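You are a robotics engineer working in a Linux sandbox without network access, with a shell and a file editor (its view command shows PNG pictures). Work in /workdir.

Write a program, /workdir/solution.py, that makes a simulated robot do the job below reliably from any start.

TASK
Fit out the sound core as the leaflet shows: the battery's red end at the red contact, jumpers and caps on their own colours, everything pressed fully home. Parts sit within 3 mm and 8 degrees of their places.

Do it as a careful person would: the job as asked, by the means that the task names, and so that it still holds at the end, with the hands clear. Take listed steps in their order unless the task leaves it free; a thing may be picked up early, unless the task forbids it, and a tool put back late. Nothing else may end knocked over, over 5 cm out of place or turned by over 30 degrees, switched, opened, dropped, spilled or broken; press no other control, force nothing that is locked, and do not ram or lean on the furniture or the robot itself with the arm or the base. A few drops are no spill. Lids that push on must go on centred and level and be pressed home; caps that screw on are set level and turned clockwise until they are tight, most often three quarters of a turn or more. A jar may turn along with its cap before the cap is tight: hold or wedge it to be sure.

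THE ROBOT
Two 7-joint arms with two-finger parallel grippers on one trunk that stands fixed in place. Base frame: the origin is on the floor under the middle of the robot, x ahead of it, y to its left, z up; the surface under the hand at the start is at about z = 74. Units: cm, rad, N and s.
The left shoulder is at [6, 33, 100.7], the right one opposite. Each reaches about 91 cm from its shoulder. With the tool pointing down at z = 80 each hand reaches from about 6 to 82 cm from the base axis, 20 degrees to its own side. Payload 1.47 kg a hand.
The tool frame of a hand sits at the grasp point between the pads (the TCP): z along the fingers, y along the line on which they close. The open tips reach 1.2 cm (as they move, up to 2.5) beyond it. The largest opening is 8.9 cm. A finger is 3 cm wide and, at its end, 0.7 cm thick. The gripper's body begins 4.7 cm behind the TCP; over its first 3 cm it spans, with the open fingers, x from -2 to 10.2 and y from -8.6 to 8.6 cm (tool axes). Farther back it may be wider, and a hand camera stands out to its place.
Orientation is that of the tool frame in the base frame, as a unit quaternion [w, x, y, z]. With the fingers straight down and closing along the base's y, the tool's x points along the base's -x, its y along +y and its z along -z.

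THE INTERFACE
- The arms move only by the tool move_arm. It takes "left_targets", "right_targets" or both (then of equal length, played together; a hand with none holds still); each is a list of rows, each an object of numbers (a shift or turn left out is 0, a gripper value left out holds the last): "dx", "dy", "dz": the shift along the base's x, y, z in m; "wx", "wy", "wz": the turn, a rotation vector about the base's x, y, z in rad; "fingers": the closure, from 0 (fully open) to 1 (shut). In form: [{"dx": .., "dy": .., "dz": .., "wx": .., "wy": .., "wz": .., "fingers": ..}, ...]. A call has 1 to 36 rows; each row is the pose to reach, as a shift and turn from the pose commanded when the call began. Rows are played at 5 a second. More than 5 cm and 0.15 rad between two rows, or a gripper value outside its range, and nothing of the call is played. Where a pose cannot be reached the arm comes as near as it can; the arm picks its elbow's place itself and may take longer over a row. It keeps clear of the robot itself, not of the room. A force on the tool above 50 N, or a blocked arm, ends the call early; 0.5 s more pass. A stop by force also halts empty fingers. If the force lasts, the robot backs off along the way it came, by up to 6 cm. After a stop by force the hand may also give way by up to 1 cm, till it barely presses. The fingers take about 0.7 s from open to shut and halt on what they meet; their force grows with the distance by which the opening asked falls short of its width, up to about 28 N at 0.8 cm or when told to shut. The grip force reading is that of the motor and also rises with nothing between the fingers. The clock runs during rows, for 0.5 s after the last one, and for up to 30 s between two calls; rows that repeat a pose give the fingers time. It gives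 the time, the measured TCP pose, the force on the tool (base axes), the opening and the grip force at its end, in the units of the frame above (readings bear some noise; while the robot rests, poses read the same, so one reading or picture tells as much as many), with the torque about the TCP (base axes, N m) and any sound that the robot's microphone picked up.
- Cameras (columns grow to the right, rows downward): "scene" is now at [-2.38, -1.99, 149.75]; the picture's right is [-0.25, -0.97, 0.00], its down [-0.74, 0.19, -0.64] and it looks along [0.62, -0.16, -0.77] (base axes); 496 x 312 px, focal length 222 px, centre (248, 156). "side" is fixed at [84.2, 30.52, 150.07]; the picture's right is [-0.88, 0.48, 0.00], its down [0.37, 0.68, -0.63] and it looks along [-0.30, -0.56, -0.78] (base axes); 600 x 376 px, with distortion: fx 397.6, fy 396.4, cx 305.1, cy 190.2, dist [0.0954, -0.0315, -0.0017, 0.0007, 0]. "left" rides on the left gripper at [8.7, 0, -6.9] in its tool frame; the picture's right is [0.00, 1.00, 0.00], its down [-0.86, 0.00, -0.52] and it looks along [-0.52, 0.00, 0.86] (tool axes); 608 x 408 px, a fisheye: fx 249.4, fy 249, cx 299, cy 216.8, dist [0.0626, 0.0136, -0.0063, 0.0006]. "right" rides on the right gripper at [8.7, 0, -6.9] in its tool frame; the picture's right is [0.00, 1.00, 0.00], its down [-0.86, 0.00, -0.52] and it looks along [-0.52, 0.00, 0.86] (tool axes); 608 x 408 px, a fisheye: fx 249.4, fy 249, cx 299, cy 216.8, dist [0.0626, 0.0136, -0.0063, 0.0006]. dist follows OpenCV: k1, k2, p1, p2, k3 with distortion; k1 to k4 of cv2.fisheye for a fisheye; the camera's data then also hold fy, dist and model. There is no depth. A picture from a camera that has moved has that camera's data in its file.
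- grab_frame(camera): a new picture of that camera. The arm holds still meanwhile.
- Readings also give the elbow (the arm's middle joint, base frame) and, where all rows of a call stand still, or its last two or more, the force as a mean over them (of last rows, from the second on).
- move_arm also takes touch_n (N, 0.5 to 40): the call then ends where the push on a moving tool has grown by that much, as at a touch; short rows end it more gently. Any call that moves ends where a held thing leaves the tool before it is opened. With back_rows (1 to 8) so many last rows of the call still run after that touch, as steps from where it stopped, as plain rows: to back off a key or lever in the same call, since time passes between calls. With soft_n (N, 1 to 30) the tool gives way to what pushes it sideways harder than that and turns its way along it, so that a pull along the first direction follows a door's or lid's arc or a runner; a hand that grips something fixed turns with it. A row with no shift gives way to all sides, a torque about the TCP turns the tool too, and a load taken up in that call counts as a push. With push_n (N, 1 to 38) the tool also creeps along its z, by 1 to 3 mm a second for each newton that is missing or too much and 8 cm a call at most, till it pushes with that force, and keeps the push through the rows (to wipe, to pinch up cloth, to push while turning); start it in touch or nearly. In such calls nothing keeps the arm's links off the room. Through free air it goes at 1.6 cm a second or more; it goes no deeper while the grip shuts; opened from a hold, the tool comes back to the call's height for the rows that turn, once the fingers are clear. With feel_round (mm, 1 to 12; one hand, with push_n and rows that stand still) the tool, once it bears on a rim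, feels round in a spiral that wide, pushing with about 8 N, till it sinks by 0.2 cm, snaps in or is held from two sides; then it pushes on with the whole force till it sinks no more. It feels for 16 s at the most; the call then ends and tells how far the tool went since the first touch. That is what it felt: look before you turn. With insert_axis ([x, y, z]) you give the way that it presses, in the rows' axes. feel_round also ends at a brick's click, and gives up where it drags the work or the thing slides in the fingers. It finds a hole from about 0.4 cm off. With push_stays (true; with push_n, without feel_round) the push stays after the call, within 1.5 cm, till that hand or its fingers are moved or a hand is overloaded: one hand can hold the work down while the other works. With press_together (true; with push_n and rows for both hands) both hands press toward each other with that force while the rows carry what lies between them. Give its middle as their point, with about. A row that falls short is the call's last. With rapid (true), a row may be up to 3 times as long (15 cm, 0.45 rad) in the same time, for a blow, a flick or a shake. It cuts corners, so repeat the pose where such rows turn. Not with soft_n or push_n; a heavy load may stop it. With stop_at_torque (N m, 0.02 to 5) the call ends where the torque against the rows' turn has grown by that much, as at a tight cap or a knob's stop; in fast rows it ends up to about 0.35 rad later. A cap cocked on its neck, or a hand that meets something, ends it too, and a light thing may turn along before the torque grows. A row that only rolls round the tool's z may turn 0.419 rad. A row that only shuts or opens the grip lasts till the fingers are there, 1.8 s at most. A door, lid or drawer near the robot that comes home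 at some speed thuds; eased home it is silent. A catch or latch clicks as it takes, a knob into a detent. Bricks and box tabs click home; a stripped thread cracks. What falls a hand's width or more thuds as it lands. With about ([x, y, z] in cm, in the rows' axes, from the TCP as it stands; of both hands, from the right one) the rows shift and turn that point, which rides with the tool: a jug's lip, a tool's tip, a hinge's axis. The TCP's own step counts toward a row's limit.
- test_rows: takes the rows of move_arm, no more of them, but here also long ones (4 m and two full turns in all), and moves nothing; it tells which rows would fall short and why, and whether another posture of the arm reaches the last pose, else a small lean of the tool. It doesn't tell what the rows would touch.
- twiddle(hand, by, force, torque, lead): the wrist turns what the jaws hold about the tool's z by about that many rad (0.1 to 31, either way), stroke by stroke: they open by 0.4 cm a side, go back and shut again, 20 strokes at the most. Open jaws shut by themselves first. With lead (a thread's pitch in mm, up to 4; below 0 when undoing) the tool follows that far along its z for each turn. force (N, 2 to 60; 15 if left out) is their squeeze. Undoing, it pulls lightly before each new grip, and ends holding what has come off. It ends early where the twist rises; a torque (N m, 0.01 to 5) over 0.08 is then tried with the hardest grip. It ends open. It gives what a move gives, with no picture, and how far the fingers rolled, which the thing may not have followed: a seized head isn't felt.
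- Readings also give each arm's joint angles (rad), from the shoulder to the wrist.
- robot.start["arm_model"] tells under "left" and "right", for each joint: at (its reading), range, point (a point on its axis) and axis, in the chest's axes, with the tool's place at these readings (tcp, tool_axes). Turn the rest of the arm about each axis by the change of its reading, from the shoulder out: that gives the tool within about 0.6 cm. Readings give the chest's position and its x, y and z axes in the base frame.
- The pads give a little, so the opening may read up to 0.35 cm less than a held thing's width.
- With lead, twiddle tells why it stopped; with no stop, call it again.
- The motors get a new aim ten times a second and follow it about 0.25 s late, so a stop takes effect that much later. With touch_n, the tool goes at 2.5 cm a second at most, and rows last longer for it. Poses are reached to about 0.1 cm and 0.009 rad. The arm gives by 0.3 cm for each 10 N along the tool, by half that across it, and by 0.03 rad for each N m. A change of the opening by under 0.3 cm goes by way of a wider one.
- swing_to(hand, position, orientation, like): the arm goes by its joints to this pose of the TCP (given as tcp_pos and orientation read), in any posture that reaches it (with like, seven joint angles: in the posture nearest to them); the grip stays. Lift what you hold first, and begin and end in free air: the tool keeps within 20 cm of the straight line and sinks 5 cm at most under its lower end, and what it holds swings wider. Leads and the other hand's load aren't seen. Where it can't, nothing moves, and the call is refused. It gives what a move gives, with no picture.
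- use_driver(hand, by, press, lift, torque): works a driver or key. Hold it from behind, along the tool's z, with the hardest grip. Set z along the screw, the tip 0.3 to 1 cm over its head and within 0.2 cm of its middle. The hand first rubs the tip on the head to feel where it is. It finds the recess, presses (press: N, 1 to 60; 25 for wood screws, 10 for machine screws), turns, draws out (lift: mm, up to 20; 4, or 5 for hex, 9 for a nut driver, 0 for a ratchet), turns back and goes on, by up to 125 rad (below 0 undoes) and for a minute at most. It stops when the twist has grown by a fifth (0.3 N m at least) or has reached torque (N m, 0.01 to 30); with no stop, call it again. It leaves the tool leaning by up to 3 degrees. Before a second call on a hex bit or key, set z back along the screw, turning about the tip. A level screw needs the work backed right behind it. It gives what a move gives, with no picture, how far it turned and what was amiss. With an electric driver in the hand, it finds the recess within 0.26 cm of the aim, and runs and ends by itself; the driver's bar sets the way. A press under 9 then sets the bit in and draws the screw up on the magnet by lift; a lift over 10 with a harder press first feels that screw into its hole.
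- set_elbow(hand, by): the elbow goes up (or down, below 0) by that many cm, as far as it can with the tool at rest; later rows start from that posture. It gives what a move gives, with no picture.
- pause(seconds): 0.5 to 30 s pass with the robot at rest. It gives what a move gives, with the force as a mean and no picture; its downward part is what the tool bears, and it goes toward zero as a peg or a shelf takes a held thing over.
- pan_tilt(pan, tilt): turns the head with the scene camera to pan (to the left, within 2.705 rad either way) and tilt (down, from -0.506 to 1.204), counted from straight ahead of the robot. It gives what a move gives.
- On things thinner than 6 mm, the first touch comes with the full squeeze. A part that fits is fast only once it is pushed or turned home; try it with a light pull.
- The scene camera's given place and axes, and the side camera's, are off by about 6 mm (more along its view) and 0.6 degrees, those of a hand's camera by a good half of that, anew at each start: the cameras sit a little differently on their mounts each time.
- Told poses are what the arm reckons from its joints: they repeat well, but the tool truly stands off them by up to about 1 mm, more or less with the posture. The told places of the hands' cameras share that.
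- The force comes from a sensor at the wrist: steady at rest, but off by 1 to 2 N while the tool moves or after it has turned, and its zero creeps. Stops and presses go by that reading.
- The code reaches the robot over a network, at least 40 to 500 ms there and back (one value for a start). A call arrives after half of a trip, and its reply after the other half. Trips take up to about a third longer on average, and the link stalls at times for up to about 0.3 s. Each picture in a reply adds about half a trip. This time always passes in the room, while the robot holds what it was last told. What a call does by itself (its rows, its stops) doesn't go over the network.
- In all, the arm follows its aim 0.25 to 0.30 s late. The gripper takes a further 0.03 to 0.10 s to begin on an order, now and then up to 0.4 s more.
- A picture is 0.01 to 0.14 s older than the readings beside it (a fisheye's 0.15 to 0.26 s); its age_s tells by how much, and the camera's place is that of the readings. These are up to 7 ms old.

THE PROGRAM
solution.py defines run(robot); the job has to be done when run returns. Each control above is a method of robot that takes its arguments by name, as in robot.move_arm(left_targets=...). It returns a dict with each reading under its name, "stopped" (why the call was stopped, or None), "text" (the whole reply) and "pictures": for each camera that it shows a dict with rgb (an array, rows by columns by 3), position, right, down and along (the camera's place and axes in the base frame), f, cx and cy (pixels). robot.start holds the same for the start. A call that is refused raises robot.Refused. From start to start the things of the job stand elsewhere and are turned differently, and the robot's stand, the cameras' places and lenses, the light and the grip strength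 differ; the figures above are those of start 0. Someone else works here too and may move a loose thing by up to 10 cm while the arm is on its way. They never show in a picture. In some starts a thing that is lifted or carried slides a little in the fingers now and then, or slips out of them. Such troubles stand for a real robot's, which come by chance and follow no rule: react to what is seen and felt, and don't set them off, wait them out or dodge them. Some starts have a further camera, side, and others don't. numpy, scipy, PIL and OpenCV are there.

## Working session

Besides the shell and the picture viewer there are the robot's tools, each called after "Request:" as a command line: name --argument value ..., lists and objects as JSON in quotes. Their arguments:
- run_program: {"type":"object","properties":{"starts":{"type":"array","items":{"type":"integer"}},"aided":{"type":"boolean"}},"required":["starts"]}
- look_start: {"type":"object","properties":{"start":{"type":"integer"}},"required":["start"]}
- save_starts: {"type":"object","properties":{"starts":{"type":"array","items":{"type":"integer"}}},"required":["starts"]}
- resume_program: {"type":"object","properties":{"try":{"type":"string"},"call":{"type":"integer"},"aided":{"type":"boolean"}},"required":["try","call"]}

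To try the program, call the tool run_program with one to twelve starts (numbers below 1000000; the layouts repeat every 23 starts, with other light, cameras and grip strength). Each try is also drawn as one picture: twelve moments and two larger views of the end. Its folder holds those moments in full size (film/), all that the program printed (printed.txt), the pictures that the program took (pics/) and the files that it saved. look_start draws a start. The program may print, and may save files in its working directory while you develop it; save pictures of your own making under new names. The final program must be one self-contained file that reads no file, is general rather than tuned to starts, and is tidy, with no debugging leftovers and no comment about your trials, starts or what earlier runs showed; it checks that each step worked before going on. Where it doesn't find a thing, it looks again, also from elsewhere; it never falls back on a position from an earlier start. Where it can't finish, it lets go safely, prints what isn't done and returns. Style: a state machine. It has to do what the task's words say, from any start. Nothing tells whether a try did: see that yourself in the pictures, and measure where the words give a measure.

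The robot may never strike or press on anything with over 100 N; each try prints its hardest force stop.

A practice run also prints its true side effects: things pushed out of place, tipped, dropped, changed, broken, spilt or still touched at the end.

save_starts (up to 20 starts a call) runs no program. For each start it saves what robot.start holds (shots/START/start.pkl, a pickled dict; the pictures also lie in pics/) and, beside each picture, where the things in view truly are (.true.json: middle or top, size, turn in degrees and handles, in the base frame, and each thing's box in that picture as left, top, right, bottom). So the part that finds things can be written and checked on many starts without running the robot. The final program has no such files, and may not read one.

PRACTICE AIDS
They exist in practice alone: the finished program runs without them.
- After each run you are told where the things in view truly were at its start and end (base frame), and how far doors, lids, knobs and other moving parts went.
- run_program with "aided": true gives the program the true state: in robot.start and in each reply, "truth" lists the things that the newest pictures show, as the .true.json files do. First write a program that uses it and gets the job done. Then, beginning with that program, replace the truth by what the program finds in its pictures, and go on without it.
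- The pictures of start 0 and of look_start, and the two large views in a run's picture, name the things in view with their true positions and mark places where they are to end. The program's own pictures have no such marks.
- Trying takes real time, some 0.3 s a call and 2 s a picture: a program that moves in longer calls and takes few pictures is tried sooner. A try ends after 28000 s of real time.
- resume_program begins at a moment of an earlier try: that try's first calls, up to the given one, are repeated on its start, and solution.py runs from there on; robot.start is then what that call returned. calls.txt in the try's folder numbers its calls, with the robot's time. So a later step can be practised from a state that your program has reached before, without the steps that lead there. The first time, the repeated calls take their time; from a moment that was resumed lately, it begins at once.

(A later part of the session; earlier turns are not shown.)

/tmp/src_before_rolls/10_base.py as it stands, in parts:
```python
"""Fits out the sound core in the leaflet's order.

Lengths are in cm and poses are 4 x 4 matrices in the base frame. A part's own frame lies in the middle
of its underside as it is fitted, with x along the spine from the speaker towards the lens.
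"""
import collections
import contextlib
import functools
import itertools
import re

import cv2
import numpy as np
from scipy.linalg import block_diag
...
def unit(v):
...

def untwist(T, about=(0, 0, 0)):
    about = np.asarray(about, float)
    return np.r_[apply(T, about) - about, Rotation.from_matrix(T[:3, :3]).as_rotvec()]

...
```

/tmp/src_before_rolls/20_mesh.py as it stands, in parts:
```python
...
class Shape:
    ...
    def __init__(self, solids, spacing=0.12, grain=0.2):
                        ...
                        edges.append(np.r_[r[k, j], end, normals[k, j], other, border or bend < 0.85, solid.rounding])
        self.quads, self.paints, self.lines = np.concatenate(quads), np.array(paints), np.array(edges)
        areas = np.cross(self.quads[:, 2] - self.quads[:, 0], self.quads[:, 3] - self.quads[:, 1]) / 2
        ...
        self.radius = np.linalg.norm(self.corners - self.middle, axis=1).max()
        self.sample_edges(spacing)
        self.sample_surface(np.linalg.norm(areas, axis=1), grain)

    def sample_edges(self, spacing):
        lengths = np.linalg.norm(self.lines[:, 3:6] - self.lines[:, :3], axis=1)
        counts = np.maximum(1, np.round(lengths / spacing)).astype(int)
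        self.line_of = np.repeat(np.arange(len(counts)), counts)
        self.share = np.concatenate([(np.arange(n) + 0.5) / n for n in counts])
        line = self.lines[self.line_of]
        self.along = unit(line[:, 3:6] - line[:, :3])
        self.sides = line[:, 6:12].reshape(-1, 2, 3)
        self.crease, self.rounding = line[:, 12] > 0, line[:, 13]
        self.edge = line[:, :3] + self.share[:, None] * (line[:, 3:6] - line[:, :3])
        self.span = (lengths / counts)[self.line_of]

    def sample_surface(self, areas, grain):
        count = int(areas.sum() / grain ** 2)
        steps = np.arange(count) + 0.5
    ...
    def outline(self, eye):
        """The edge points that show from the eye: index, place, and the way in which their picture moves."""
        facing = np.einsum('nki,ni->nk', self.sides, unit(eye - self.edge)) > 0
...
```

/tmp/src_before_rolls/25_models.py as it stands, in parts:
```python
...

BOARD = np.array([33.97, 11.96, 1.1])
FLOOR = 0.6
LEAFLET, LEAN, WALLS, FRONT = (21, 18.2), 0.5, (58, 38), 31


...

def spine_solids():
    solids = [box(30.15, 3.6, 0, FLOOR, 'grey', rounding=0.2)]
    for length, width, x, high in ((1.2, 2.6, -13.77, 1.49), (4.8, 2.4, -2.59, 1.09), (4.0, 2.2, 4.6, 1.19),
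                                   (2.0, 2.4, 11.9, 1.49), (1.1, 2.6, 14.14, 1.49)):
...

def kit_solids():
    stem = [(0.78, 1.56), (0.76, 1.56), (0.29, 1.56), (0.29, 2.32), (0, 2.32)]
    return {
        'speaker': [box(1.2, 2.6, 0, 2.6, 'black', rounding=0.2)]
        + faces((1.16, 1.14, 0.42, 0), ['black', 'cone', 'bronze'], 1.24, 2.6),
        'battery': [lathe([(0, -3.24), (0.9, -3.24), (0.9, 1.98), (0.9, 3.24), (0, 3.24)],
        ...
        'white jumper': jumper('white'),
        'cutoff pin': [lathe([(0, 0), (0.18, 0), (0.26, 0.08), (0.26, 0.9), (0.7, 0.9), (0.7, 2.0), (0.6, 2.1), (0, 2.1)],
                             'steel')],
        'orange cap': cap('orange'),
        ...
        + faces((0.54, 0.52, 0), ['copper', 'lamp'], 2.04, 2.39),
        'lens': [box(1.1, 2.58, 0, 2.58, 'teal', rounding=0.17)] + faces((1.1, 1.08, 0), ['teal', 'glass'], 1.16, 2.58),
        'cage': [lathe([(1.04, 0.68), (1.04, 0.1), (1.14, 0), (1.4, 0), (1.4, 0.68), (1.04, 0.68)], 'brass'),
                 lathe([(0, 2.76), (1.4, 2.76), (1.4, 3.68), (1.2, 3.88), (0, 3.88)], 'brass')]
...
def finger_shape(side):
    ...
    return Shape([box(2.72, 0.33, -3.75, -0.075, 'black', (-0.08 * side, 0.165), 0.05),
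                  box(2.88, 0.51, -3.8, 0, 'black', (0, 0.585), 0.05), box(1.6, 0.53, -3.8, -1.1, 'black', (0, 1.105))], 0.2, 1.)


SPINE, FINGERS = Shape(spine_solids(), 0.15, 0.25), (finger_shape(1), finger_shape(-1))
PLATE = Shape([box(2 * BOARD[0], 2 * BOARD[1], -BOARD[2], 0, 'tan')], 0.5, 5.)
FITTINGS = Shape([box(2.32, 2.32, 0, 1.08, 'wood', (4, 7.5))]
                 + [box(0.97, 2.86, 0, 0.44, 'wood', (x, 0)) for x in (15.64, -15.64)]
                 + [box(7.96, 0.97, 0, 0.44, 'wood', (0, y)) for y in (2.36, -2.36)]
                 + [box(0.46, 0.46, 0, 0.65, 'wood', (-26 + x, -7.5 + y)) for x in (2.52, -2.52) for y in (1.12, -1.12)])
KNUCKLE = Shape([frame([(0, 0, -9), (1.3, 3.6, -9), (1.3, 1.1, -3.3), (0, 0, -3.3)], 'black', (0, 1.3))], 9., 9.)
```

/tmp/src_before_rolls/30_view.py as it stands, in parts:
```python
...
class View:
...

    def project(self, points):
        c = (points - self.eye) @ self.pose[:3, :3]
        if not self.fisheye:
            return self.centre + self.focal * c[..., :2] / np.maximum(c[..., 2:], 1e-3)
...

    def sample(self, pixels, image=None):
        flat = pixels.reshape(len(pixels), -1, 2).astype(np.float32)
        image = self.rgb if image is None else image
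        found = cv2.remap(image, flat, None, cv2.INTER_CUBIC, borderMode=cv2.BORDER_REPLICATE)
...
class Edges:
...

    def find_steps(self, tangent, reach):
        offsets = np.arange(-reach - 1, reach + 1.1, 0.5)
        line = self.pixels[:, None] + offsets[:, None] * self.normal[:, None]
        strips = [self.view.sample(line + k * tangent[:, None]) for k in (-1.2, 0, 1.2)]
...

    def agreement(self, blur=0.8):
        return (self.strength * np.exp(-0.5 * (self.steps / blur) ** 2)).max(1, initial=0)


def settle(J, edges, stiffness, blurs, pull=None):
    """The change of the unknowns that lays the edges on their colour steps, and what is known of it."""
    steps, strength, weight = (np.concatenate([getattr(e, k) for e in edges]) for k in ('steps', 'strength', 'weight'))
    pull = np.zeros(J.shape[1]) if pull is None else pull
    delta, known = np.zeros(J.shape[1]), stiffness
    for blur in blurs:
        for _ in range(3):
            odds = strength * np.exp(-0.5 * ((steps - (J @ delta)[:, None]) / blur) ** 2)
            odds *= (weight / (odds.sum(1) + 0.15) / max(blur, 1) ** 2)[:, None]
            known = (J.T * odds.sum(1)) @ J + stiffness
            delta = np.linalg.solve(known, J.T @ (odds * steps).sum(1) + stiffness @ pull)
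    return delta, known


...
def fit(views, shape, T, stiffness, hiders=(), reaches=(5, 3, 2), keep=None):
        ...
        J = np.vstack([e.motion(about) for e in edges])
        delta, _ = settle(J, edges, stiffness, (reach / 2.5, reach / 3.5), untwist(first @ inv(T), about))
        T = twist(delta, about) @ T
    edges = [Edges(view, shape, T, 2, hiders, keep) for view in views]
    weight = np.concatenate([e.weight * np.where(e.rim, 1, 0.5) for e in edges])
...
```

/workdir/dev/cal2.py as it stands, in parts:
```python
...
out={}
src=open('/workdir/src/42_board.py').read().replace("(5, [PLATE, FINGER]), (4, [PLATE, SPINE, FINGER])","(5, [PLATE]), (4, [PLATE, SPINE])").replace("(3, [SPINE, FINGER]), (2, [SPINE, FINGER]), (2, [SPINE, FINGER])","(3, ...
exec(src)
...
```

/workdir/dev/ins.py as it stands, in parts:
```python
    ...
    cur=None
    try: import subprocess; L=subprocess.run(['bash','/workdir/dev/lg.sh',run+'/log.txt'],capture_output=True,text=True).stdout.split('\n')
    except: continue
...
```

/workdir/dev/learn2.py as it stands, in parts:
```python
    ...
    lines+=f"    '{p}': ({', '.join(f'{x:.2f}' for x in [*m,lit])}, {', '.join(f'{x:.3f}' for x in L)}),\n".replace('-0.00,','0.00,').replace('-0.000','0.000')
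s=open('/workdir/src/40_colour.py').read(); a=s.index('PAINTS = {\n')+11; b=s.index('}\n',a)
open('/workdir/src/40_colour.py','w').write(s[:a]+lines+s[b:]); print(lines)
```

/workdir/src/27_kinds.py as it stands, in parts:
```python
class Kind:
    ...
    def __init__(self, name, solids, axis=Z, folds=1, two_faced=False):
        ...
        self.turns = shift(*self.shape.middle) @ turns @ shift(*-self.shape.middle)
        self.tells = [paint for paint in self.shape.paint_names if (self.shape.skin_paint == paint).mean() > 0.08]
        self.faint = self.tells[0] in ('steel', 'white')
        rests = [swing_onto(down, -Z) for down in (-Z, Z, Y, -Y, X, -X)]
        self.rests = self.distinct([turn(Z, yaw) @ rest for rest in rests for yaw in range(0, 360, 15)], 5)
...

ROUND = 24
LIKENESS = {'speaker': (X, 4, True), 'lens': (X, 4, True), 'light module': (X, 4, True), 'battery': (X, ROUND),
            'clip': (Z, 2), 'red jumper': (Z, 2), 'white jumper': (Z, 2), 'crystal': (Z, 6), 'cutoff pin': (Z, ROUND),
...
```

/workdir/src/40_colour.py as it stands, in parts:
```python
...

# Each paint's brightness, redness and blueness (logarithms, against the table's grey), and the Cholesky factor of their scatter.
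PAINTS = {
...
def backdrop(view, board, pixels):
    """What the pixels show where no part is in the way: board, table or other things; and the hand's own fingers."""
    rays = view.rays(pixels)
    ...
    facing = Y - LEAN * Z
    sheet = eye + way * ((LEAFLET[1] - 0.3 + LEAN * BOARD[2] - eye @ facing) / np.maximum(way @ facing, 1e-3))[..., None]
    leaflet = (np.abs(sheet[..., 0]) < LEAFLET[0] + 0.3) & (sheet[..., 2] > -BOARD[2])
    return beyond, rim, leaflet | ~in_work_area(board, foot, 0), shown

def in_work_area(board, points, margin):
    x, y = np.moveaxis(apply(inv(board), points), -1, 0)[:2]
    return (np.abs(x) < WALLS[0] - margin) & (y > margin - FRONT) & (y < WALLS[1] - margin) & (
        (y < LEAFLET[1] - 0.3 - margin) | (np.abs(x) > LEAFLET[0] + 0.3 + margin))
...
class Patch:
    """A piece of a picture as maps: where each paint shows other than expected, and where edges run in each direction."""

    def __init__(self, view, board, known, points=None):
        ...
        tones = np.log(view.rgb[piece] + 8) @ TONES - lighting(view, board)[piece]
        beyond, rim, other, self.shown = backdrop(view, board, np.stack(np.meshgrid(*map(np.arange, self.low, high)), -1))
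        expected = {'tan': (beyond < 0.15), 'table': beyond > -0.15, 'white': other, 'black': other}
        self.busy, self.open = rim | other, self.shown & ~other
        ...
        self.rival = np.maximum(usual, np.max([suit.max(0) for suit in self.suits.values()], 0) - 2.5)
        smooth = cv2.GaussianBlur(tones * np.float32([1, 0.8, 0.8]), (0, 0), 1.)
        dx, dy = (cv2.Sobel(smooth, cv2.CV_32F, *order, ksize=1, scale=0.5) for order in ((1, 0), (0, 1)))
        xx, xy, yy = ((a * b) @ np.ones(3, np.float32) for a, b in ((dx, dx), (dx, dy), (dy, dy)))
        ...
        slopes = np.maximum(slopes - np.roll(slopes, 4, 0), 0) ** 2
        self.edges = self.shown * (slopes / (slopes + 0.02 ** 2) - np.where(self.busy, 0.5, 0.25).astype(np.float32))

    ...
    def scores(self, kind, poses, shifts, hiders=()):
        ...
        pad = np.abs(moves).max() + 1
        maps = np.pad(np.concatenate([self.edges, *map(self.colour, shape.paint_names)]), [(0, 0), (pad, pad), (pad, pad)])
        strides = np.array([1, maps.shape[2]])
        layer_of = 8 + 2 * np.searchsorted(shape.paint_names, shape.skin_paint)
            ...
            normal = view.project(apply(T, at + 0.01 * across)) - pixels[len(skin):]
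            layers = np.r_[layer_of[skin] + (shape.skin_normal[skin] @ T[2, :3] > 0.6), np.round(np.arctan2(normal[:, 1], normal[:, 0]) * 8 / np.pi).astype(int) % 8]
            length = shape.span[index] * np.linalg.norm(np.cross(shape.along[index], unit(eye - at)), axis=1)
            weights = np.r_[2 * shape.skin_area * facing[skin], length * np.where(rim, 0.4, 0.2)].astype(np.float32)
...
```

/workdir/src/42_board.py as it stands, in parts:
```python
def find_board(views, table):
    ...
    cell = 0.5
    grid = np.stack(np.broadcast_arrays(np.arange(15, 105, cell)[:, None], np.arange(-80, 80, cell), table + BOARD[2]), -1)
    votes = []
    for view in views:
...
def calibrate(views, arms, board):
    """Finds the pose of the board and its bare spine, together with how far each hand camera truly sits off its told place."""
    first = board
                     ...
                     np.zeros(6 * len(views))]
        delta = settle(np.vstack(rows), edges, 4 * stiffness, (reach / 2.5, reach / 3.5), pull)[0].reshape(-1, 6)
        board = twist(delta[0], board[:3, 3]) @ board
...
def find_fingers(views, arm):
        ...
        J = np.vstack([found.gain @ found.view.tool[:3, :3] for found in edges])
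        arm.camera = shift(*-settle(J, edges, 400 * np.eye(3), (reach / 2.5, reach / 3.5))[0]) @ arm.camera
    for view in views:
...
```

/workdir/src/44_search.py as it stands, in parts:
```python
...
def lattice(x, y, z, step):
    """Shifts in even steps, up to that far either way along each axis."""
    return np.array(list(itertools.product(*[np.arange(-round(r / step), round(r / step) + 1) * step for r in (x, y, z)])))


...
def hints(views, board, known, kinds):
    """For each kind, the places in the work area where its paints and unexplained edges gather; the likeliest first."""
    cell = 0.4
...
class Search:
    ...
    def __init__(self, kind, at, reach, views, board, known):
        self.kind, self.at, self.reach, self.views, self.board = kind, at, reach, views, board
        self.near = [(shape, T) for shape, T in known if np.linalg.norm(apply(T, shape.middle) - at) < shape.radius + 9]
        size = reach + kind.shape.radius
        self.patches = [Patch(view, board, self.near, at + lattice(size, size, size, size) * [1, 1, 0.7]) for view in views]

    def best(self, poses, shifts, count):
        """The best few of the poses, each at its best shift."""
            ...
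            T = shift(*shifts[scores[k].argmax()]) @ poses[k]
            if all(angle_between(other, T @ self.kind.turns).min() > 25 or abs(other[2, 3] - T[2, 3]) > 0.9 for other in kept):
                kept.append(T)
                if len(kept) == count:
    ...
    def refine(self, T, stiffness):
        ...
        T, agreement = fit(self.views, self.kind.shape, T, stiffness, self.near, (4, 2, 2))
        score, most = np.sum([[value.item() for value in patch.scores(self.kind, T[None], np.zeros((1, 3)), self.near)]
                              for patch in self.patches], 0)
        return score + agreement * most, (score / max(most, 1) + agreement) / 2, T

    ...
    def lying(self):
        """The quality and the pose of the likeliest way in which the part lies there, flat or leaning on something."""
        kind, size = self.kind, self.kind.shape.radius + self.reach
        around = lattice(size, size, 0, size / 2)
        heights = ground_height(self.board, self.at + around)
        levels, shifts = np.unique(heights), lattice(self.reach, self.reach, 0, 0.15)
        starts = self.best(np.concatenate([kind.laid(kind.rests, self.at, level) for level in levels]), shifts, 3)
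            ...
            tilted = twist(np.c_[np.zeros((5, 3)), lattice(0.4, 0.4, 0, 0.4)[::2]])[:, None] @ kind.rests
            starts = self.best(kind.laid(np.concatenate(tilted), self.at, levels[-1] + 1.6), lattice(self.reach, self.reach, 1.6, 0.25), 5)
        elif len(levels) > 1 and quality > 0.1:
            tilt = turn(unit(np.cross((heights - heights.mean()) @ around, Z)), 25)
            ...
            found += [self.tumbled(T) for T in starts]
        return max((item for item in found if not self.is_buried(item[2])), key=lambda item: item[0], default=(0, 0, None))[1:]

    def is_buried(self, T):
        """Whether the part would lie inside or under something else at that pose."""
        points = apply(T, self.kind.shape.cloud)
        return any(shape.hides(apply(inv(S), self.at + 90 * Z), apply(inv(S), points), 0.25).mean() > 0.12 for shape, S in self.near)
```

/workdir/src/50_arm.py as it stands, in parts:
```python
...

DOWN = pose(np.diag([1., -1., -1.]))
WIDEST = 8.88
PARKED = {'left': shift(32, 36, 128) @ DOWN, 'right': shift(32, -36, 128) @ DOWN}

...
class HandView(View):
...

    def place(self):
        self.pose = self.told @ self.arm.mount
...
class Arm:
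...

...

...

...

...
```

```bash
cd /workdir; cp -r src /tmp/src_pre_tidy; cat > /tmp/e2.py <<'EOF'
import sys; sys.path.insert(0,'/workdir/dev')
from sub import sub
f='src/10_base.py'
sub(f,'''"""Fits out the sound core in the leaflet's order.

Lengths are in cm and poses are 4 x 4 matrices in the base frame. A part's own frame lies in the middle
of its underside as it is fitted, with x along the spine from the speaker towards the lens.
"""''','''"""Fits out the sound core in the leaflet's order.

The hand cameras are calibrated on the board, and each part is found by matching its shape and paints against their
pictures. `Job`, at the end of this file, is the state machine. After find and survey it takes each part through

    choose -> [search] -> [inspect] -> plan -> pick -> carry -> align -> insert -> check

with side branches that set a part down to grip it anew, press it home, or recover from a slip.

Lengths are in cm and poses are 4 x 4 matrices in the base frame. A part's own frame lies in the middle of its
underside as it is fitted. The frames of the board and the spine lie in the middle of the board's top, with x along
the spine from the speaker towards the lens and y towards the leaflet.
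"""''')
sub(f,'''def untwist(T, about=(0, 0, 0)):
''','''def untwist(T, about=(0, 0, 0)):
    """The shift and the turn round the point `about` that make up a motion."""
''')
s=open(f).read().rstrip('\n')+'\n'; open(f,'w').write(s)
f='src/20_mesh.py'
s=open(f).read().lstrip('\n'); open(f,'w').write('\n\n'+s)
sub(f,'''    def sample_edges(self, spacing):
        lengths = np.linalg.norm(self.lines[:, 3:6] - self.lines[:, :3], axis=1)
        counts = np.maximum(1, np.round(lengths / spacing)).astype(int)
        self.line_of = np.repeat(np.arange(len(counts)), counts)
        self.share = np.concatenate([(np.arange(n) + 0.5) / n for n in counts])
        line = self.lines[self.line_of]
        self.along = unit(line[:, 3:6] - line[:, :3])
        self.sides = line[:, 6:12].reshape(-1, 2, 3)
        self.crease, self.rounding = line[:, 12] > 0, line[:, 13]
        self.edge = line[:, :3] + self.share[:, None] * (line[:, 3:6] - line[:, :3])
        self.span = (lengths / counts)[self.line_of]

    def sample_surface(self, areas, grain):
''','''    def sample_edges(self, lines, spacing):
        """Spreads points along lines, each given by its ends, its two faces' normals, its sharpness and rounding."""
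        lengths = np.linalg.norm(lines[:, 3:6] - lines[:, :3], axis=1)
        counts = np.maximum(1, np.round(lengths / spacing)).astype(int)
        share = np.concatenate([(np.arange(n) + 0.5) / n for n in counts])
        line = np.repeat(lines, counts, axis=0)
        self.along = unit(line[:, 3:6] - line[:, :3])
        self.sides = line[:, 6:12].reshape(-1, 2, 3)
        self.crease, self.rounding = line[:, 12] > 0, line[:, 13]
        self.edge = line[:, :3] + share[:, None] * (line[:, 3:6] - line[:, :3])
        self.span = np.repeat(lengths / counts, counts)

    def sample_surface(self, areas, grain):
        """Spreads points evenly over the faces, about `grain` apart."""
''')
sub(f,"self.quads, self.paints, self.lines = np.concatenate(quads), np.array(paints), np.array(edges)","self.quads, self.paints = np.concatenate(quads), np.array(paints)")
sub(f,"self.sample_edges(spacing)","self.sample_edges(np.array(edges), spacing)")
sub(f,'''        """The edge points that show from the eye: index, place, and the way in which their picture moves."""''','''        """The edge points that show from the eye: index, place, the way across the edge, and which are on the rim."""''')

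f='src/25_models.py'
sub(f,'''BOARD = np.array([33.97, 11.96, 1.1])
FLOOR = 0.6
LEAFLET, LEAN, WALLS, FRONT = (21, 18.2), 0.5, (58, 38), 31
''','''BOARD = np.array([33.97, 11.96, 1.1])  # half length, half width, thickness
FLOOR = 0.6  # the top of the spine's plate, on which its pockets stand
LEAFLET, LEAN = (21, 18.2), 0.5  # the leaflet's half width and the y of its foot; how far back it leans as it rises
WALLS, FRONT = (58, 38), 31  # how far the work area reaches to each side of the board's middle, behind it and before it
''')
sub(f,'''def spine_solids():
''','''def spine_solids():
    """The bare spine: its plate, the pockets, the battery's cradle and the sockets of the pin and the crystal."""
''')
sub(f,'''def kit_solids():
    stem = [(0.78, 1.56), (0.76, 1.56), (0.29, 1.56), (0.29, 2.32), (0, 2.32)]
''','''def kit_solids():
    """The solids of each kind of part, by its name."""
    stem = [(0.78, 1.56), (0.76, 1.56), (0.29, 1.56), (0.29, 2.32), (0, 2.32)]
    pin = [(0, 0), (0.18, 0), (0.26, 0.08), (0.26, 0.9), (0.7, 0.9), (0.7, 2.0), (0.6, 2.1), (0, 2.1)]
''')
sub(f,'''[lathe([(0, 0), (0.18, 0), (0.26, 0.08), (0.26, 0.9), (0.7, 0.9), (0.7, 2.0), (0.6, 2.1), (0, 2.1)],
                             'steel')],''',"[lathe(pin, 'steel')],")
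sub(f,'''rounding=0.17)] + faces((1.1''','''rounding=0.17)]
        + faces((1.1''')
sub(f,'''                  box(2.88, 0.51, -3.8, 0, 'black', (0, 0.585), 0.05), box(1.6, 0.53, -3.8, -1.1, 'black', (0, 1.105))], 0.2, 1.)''','''                  box(2.88, 0.51, -3.8, 0, 'black', (0, 0.585), 0.05),
                  box(1.6, 0.53, -3.8, -1.1, 'black', (0, 1.105))], 0.2, 1.)''')
sub(f,'''SPINE, FINGERS = Shape(spine_solids(), 0.15, 0.25), (finger_shape(1), finger_shape(-1))
''','''FINGERS = finger_shape(1), finger_shape(-1)
KNUCKLE = Shape([frame([(0, 0, -9), (1.3, 3.6, -9), (1.3, 1.1, -3.3), (0, 0, -3.3)], 'black', (0, 1.3))], 9., 9.)
SPINE = Shape(spine_solids(), 0.15, 0.25)
''')
sub(f,'''FITTINGS = Shape([box(2.32, 2.32, 0, 1.08, 'wood', (4, 7.5))]
                 + [box(0.97, 2.86, 0, 0.44, 'wood', (x, 0)) for x in (15.64, -15.64)]
                 + [box(7.96, 0.97, 0, 0.44, 'wood', (0, y)) for y in (2.36, -2.36)]
                 + [box(0.46, 0.46, 0, 0.65, 'wood', (-26 + x, -7.5 + y)) for x in (2.52, -2.52) for y in (1.12, -1.12)])
KNUCKLE = Shape([frame([(0, 0, -9), (1.3, 3.6, -9), (1.3, 1.1, -3.3), (0, 0, -3.3)], 'black', (0, 1.3))], 9., 9.)
''','''# What is fixed to the board: the pin's holder, the stops round the spine and the pegs that keep a part from rolling.
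FITTINGS = Shape([box(2.32, 2.32, 0, 1.08, 'wood', (4, 7.5))]
                 + [box(0.97, 2.86, 0, 0.44, 'wood', (x, 0)) for x in (15.64, -15.64)]
                 + [box(7.96, 0.97, 0, 0.44, 'wood', (0, y)) for y in (2.36, -2.36)]
                 + [box(0.46, 0.46, 0, 0.65, 'wood', (x, y)) for x in (-23.48, -28.52) for y in (-6.38, -8.62)])
''')
f='src/27_kinds.py'
sub(f,'''        self.tells = [paint for paint in self.shape.paint_names if (self.shape.skin_paint == paint).mean() > 0.08]
        self.faint = self.tells[0] in ('steel', 'white')
''','''        self.tells = [paint for paint in self.shape.paint_names if (self.shape.skin_paint == paint).mean() > 0.08]
        self.faint = self.tells[0] in ('steel', 'white')  # its colour hardly stands out from the table's
''')
sub(f,'''ROUND = 24
''','''# The turns that leave a part as it is: the axis, how many fit into a full turn, and whether its two ends are alike.
ROUND = 24
''')

f='src/30_view.py'
sub(f,'''    def project(self, points):
''','''    def project(self, points):
        """The pixels at which points of the base frame show."""
''')
sub(f,'''    def sample(self, pixels, image=None):
''','''    def sample(self, pixels, image=None):
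        """What the picture, or an image of its size, holds at those pixels."""
''')
sub(f,'''    def find_steps(self, tangent, reach):
''','''    def find_steps(self, tangent, reach):
        """Finds for each point the four strongest colour steps within that many pixels across its edge."""
''')
sub(f,'''    def agreement(self, blur=0.8):
        return (self.strength * np.exp(-0.5 * (self.steps / blur) ** 2)).max(1, initial=0)


def settle(J, edges, stiffness, blurs, pull=None):
    """The change of the unknowns that lays the edges on their colour steps, and what is known of it."""
    steps, strength, weight = (np.concatenate([getattr(e, k) for e in edges]) for k in ('steps', 'strength', 'weight'))
    pull = np.zeros(J.shape[1]) if pull is None else pull
    delta, known = np.zeros(J.shape[1]), stiffness
    for blur in blurs:
        for _ in range(3):
            odds = strength * np.exp(-0.5 * ((steps - (J @ delta)[:, None]) / blur) ** 2)
            odds *= (weight / (odds.sum(1) + 0.15) / max(blur, 1) ** 2)[:, None]
            known = (J.T * odds.sum(1)) @ J + stiffness
            delta = np.linalg.solve(known, J.T @ (odds * steps).sum(1) + stiffness @ pull)
    return delta, known
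''','''    def agreement(self):
        """From 0 to 1, how well each point lies on a colour step."""
        return (self.strength * np.exp(-0.5 * (self.steps / 0.8) ** 2)).max(1, initial=0)


def settle(J, edges, stiffness, reach, pull):
    """The change of the unknowns that lays the edges on their colour steps; springs draw it towards `pull`."""
    steps, strength, weight = (np.concatenate([getattr(e, k) for e in edges]) for k in ('steps', 'strength', 'weight'))
    delta = np.zeros(len(pull))
    for blur in np.repeat([reach / 2.5, reach / 3.5], 3):
        odds = strength * np.exp(-0.5 * ((steps - (J @ delta)[:, None]) / blur) ** 2)
        odds *= (weight / (odds.sum(1) + 0.15) / max(blur, 1) ** 2)[:, None]
        delta = np.linalg.solve((J.T * odds.sum(1)) @ J + stiffness, J.T @ (odds * steps).sum(1) + stiffness @ pull)
    return delta
''')
sub(f,'''        delta, _ = settle(J, edges, stiffness, (reach / 2.5, reach / 3.5), untwist(first @ inv(T), about))
        T = twist(delta, about) @ T
''','''        T = twist(settle(J, edges, stiffness, reach, untwist(first @ inv(T), about)), about) @ T
''')
s=open(f).read().rstrip('\n')+'\n'; open(f,'w').write(s)

f='src/40_colour.py'
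s=open(f).read().lstrip('\n'); open(f,'w').write('\n\n'+s)
sub(f,"# Each paint's brightness, redness and blueness (logarithms, against the table's grey), and the Cholesky factor of their scatter.",
"""# For each paint: the tone of a top face (brightness, redness and blueness, as logarithms against the table's grey),
# how much darker a side face is, and the six entries of the Cholesky factor of the tone's scatter.""")
sub(f,'''    sheet = eye + way * ((LEAFLET[1] - 0.3 + LEAN * BOARD[2] - eye @ facing) / np.maximum(way @ facing, 1e-3))[..., None]
''','''    distance = (LEAFLET[1] - 0.3 + LEAN * BOARD[2] - eye @ facing) / np.maximum(way @ facing, 1e-3)
    sheet = eye + way * distance[..., None]
''')
sub(f,'''    """What the pixels show where no part is in the way: board, table or other things; and the hand's own fingers."""''',
'''    """For each pixel: how far outside the board it looks, and whether at its rim, at other things, past the fingers."""''')
sub(f,'''def in_work_area(board, points, margin):
''','''def in_work_area(board, points, margin):
    """Whether points lie over the table, that far from its edges, the walls and the leaflet."""
''')
sub(f,'''    """A piece of a picture as maps: where each paint shows other than expected, and where edges run in each direction."""''',
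'''    """A piece of a picture as maps: where each paint shows unexpectedly, and where edges run in each direction."""''')
sub(f,'''        beyond, rim, other, self.shown = backdrop(view, board, np.stack(np.meshgrid(*map(np.arange, self.low, high)), -1))
''','''        pixels = np.stack(np.meshgrid(*map(np.arange, self.low, high)), -1)
        beyond, rim, other, self.shown = backdrop(view, board, pixels)
''')
sub(f,'''        smooth = cv2.GaussianBlur(tones * np.float32([1, 0.8, 0.8]), (0, 0), 1.)
''','''        self.edges = self.edge_maps(tones)

    def edge_maps(self, tones):
        """For each of eight directions, how much each pixel speaks for an edge; less so where known things are."""
        smooth = cv2.GaussianBlur(tones * np.float32([1, 0.8, 0.8]), (0, 0), 1.)
''')
sub(f,"        self.edges = self.shown * (slopes /","        return self.shown * (slopes /")
sub(f,'''        maps = np.pad(np.concatenate([self.edges, *map(self.colour, shape.paint_names)]), [(0, 0), (pad, pad), (pad, pad)])
''','''        maps = np.concatenate([self.edges, *map(self.colour, shape.paint_names)])
        maps = np.pad(maps, [(0, 0), (pad, pad), (pad, pad)])
''')
sub(f,'''            layers = np.r_[layer_of[skin] + (shape.skin_normal[skin] @ T[2, :3] > 0.6), np.round(np.arctan2(normal[:, 1], normal[:, 0]) * 8 / np.pi).astype(int) % 8]
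''','''            direction = np.round(np.arctan2(normal[:, 1], normal[:, 0]) * 8 / np.pi).astype(int) % 8
            layers = np.r_[layer_of[skin] + (shape.skin_normal[skin] @ T[2, :3] > 0.6), direction]
''')
f='src/42_board.py'
s=open(f).read().lstrip('\n'); open(f,'w').write('\n\n# ---------------------------------------------------------------- finding the board\n\n'+s)
sub(f,'''    grid = np.stack(np.broadcast_arrays(np.arange(15, 105, cell)[:, None], np.arange(-80, 80, cell), table + BOARD[2]), -1)
''','''    x, y = np.arange(15, 105, cell), np.arange(-80, 80, cell)
    grid = np.stack(np.broadcast_arrays(x[:, None], y, table + BOARD[2]), -1)
''')
sub(f,'''    """Finds the pose of the board and its bare spine, together with how far each hand camera truly sits off its told place."""''',
'''    """Fits the board with its bare spine and each hand camera's true place; gives the pose and the edges' agreement."""''')
sub(f,"settle(np.vstack(rows), edges, 4 * stiffness, (reach / 2.5, reach / 3.5), pull)[0].reshape(-1, 6)","settle(np.vstack(rows), edges, 4 * stiffness, reach, pull).reshape(-1, 6)")
sub(f,"settle(J, edges, 400 * np.eye(3), (reach / 2.5, reach / 3.5))[0])","settle(J, edges, 400 * np.eye(3), reach, np.zeros(3)))")

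f='src/44_search.py'
sub(f,'''    return np.array(list(itertools.product(*[np.arange(-round(r / step), round(r / step) + 1) * step for r in (x, y, z)])))
''','''    ticks = [np.arange(-round(reach / step), round(reach / step) + 1) * step for reach in (x, y, z)]
    return np.array(list(itertools.product(*ticks)))
''')
sub(f,'''    """For each kind, the places in the work area where its paints and unexplained edges gather; the likeliest first."""''','''    """For each kind, the places in the work area where its paints and unexplained edges gather, likeliest first."""''')
sub(f,'''        self.near = [(shape, T) for shape, T in known if np.linalg.norm(apply(T, shape.middle) - at) < shape.radius + 9]
        size = reach + kind.shape.radius
        self.patches = [Patch(view, board, self.near, at + lattice(size, size, size, size) * [1, 1, 0.7]) for view in views]
''','''        self.near = [(shape, T) for shape, T in known if np.linalg.norm(apply(T, shape.middle) - at) < shape.radius + 9]
        size = reach + kind.shape.radius
        corners = at + lattice(size, size, size, size) * [1, 1, 0.7]
        self.patches = [Patch(view, board, self.near, corners) for view in views]
''')
sub(f,'''            if all(angle_between(other, T @ self.kind.turns).min() > 25 or abs(other[2, 3] - T[2, 3]) > 0.9 for other in kept):
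''','''            alike = T @ self.kind.turns
            if all(angle_between(other, alike).min() > 25 or abs(other[2, 3] - T[2, 3]) > 0.9 for other in kept):
''')
sub(f,'''        score, most = np.sum([[value.item() for value in patch.scores(self.kind, T[None], np.zeros((1, 3)), self.near)]
                              for patch in self.patches], 0)
''','''        score, most = np.sum([[value.item() for value in patch.scores(self.kind, T[None], np.zeros((1, 3)), self.near)]
                              for patch in self.patches], 0)
''')
sub(f,'''        """The quality and the pose of the likeliest way in which the part lies there, flat or leaning on something."""
        kind, size = self.kind, self.kind.shape.radius + self.reach
''','''        """The quality and the pose of the likeliest way in which the part lies there, flat or leaning on something."""
        kind, reach, size = self.kind, self.reach, self.kind.shape.radius + self.reach
''')
sub(f,"np.unique(heights), lattice(self.reach, self.reach, 0, 0.15)","np.unique(heights), lattice(reach, reach, 0, 0.15)")
sub(f,'''            starts = self.best(kind.laid(np.concatenate(tilted), self.at, levels[-1] + 1.6), lattice(self.reach, self.reach, 1.6, 0.25), 5)
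''','''            perched = kind.laid(np.concatenate(tilted), self.at, levels[-1] + 1.6)
            starts = self.best(perched, lattice(reach, reach, 1.6, 0.25), 5)
''')
sub(f,'''        return max((item for item in found if not self.is_buried(item[2])), key=lambda item: item[0], default=(0, 0, None))[1:]
''','''        found = [item for item in found if not self.is_buried(item[2])]
        return max(found, key=lambda item: item[0], default=(0, 0, None))[1:]
''')
sub(f,'''        points = apply(T, self.kind.shape.cloud)
        return any(shape.hides(apply(inv(S), self.at + 90 * Z), apply(inv(S), points), 0.25).mean() > 0.12 for shape, S in self.near)
''','''        points, above = apply(T, self.kind.shape.cloud), self.at + 90 * Z
        return any(shape.hides(apply(inv(S), above), apply(inv(S), points), 0.25).mean() > 0.12
                   for shape, S in self.near)
''')

f='src/50_arm.py'
sub(f,'''DOWN = pose(np.diag([1., -1., -1.]))
WIDEST = 8.88
''','''DOWN = pose(np.diag([1., -1., -1.]))  # the tool with its fingers straight down and its camera ahead
WIDEST = 8.88  # the fingers' largest opening
''')
sub(f,'''    def place(self):
''','''    def place(self):
        """Works out where the camera, the tool and the fingers were, by the arm's latest calibration."""
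''')
sub(f,'''        self.camera, self.mount = inv(self.pose) @ View(robot.start['pictures'][hand]).told, np.eye(4)

    def listen(self, reply):
''','''        self.camera = inv(self.pose) @ View(robot.start['pictures'][hand]).told  # the camera's pose on the tool
        self.mount = np.eye(4)  # from the camera's told pose to its true one

    def listen(self, reply):
        """Notes each latch that is heard to snap shut or to pop open."""
''')
sub(f,'''        quaternion, at, self.joints, self.force, self.opening = (
            np.array(reply[f'{self.hand}_{name}'], float)
            for name in ('orientation', 'tcp_pos', 'joint angles', 'contact_force', 'opening'))
''','''        quaternion, at, self.joints, self.opening = (np.array(reply[f'{self.hand}_{name}'], float)
                                                     for name in ('orientation', 'tcp_pos', 'joint angles', 'opening'))
''')
sub(f,'''    def lack(self, q, goals):
''','''    def lack(self, q, goals):
        """By how much each posture misses its goal, and how that changes with each joint."""
''')
sub(f,'''            step = (J.transpose(0, 2, 1) @ np.linalg.solve(J @ J.transpose(0, 2, 1) + 1e-3 * np.eye(6), error[..., None]))[..., 0]
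''','''            Jt = J.transpose(0, 2, 1)
            step = (Jt @ np.linalg.solve(J @ Jt + 1e-3 * np.eye(6), error[..., None]))[..., 0]
''')
sub(f,'''        return q, (np.abs(self.lack(q, goals)[0]).max(1) < 0.004) & (np.abs(q[:, 6]) < self.high[6] - 0.35) & self.free(q)
''','''        reached = np.abs(self.lack(q, goals)[0]).max(1) < 0.004
        return q, reached & (np.abs(q[:, 6]) < self.high[6] - 0.35) & self.free(q)
''')
sub(f,'''        """A cost for each tool pose: it grows as the arm stretches, folds or nears a joint's end, and is endless beyond."""''','''        """A cost for each tool pose: it grows as the arm stretches, folds or nears a joint's end; endless beyond."""''')
sub(f,'''        """Through how many of the poses rows, which always change the joints least, keep the arm in a good posture."""''','''        """For how many of the poses the arm keeps a good posture if it goes by rows, which change the joints least."""''')
sub(f,'''            if min(0.9 - abs(q[2]), q[3] - 0.45, q[5] - 0.25, slack - 0.15, 0.03 - np.abs(error).max()) < 0 or not self.free(q[None])[0]:
''','''            margins = 0.9 - abs(q[2]), q[3] - 0.45, q[5] - 0.25, slack - 0.15, 0.03 - np.abs(error).max()
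            if min(margins) < 0 or not self.free(q[None])[0]:
''')
sub(f,'''        """Goes through the poses in straight lines, by at most `step` cm a row, and rests at the last for some rows."""''','''        """Goes straight from pose to pose, at most `step` cm a row, then rests; tells whether it got to the end."""''')
sub(f,'''    def picture(self):
''','''    def picture(self):
        """Takes a picture with this hand's camera, and from now on reckons the tool's pose as that picture does."""
''')
EOF
python /tmp/e2.py; grep -n "\.force\b\|\.lines\b\|line_of\|\.share\b" src/*.py dev/hook.py dev/x_*.py
```

```text
(no output)
```

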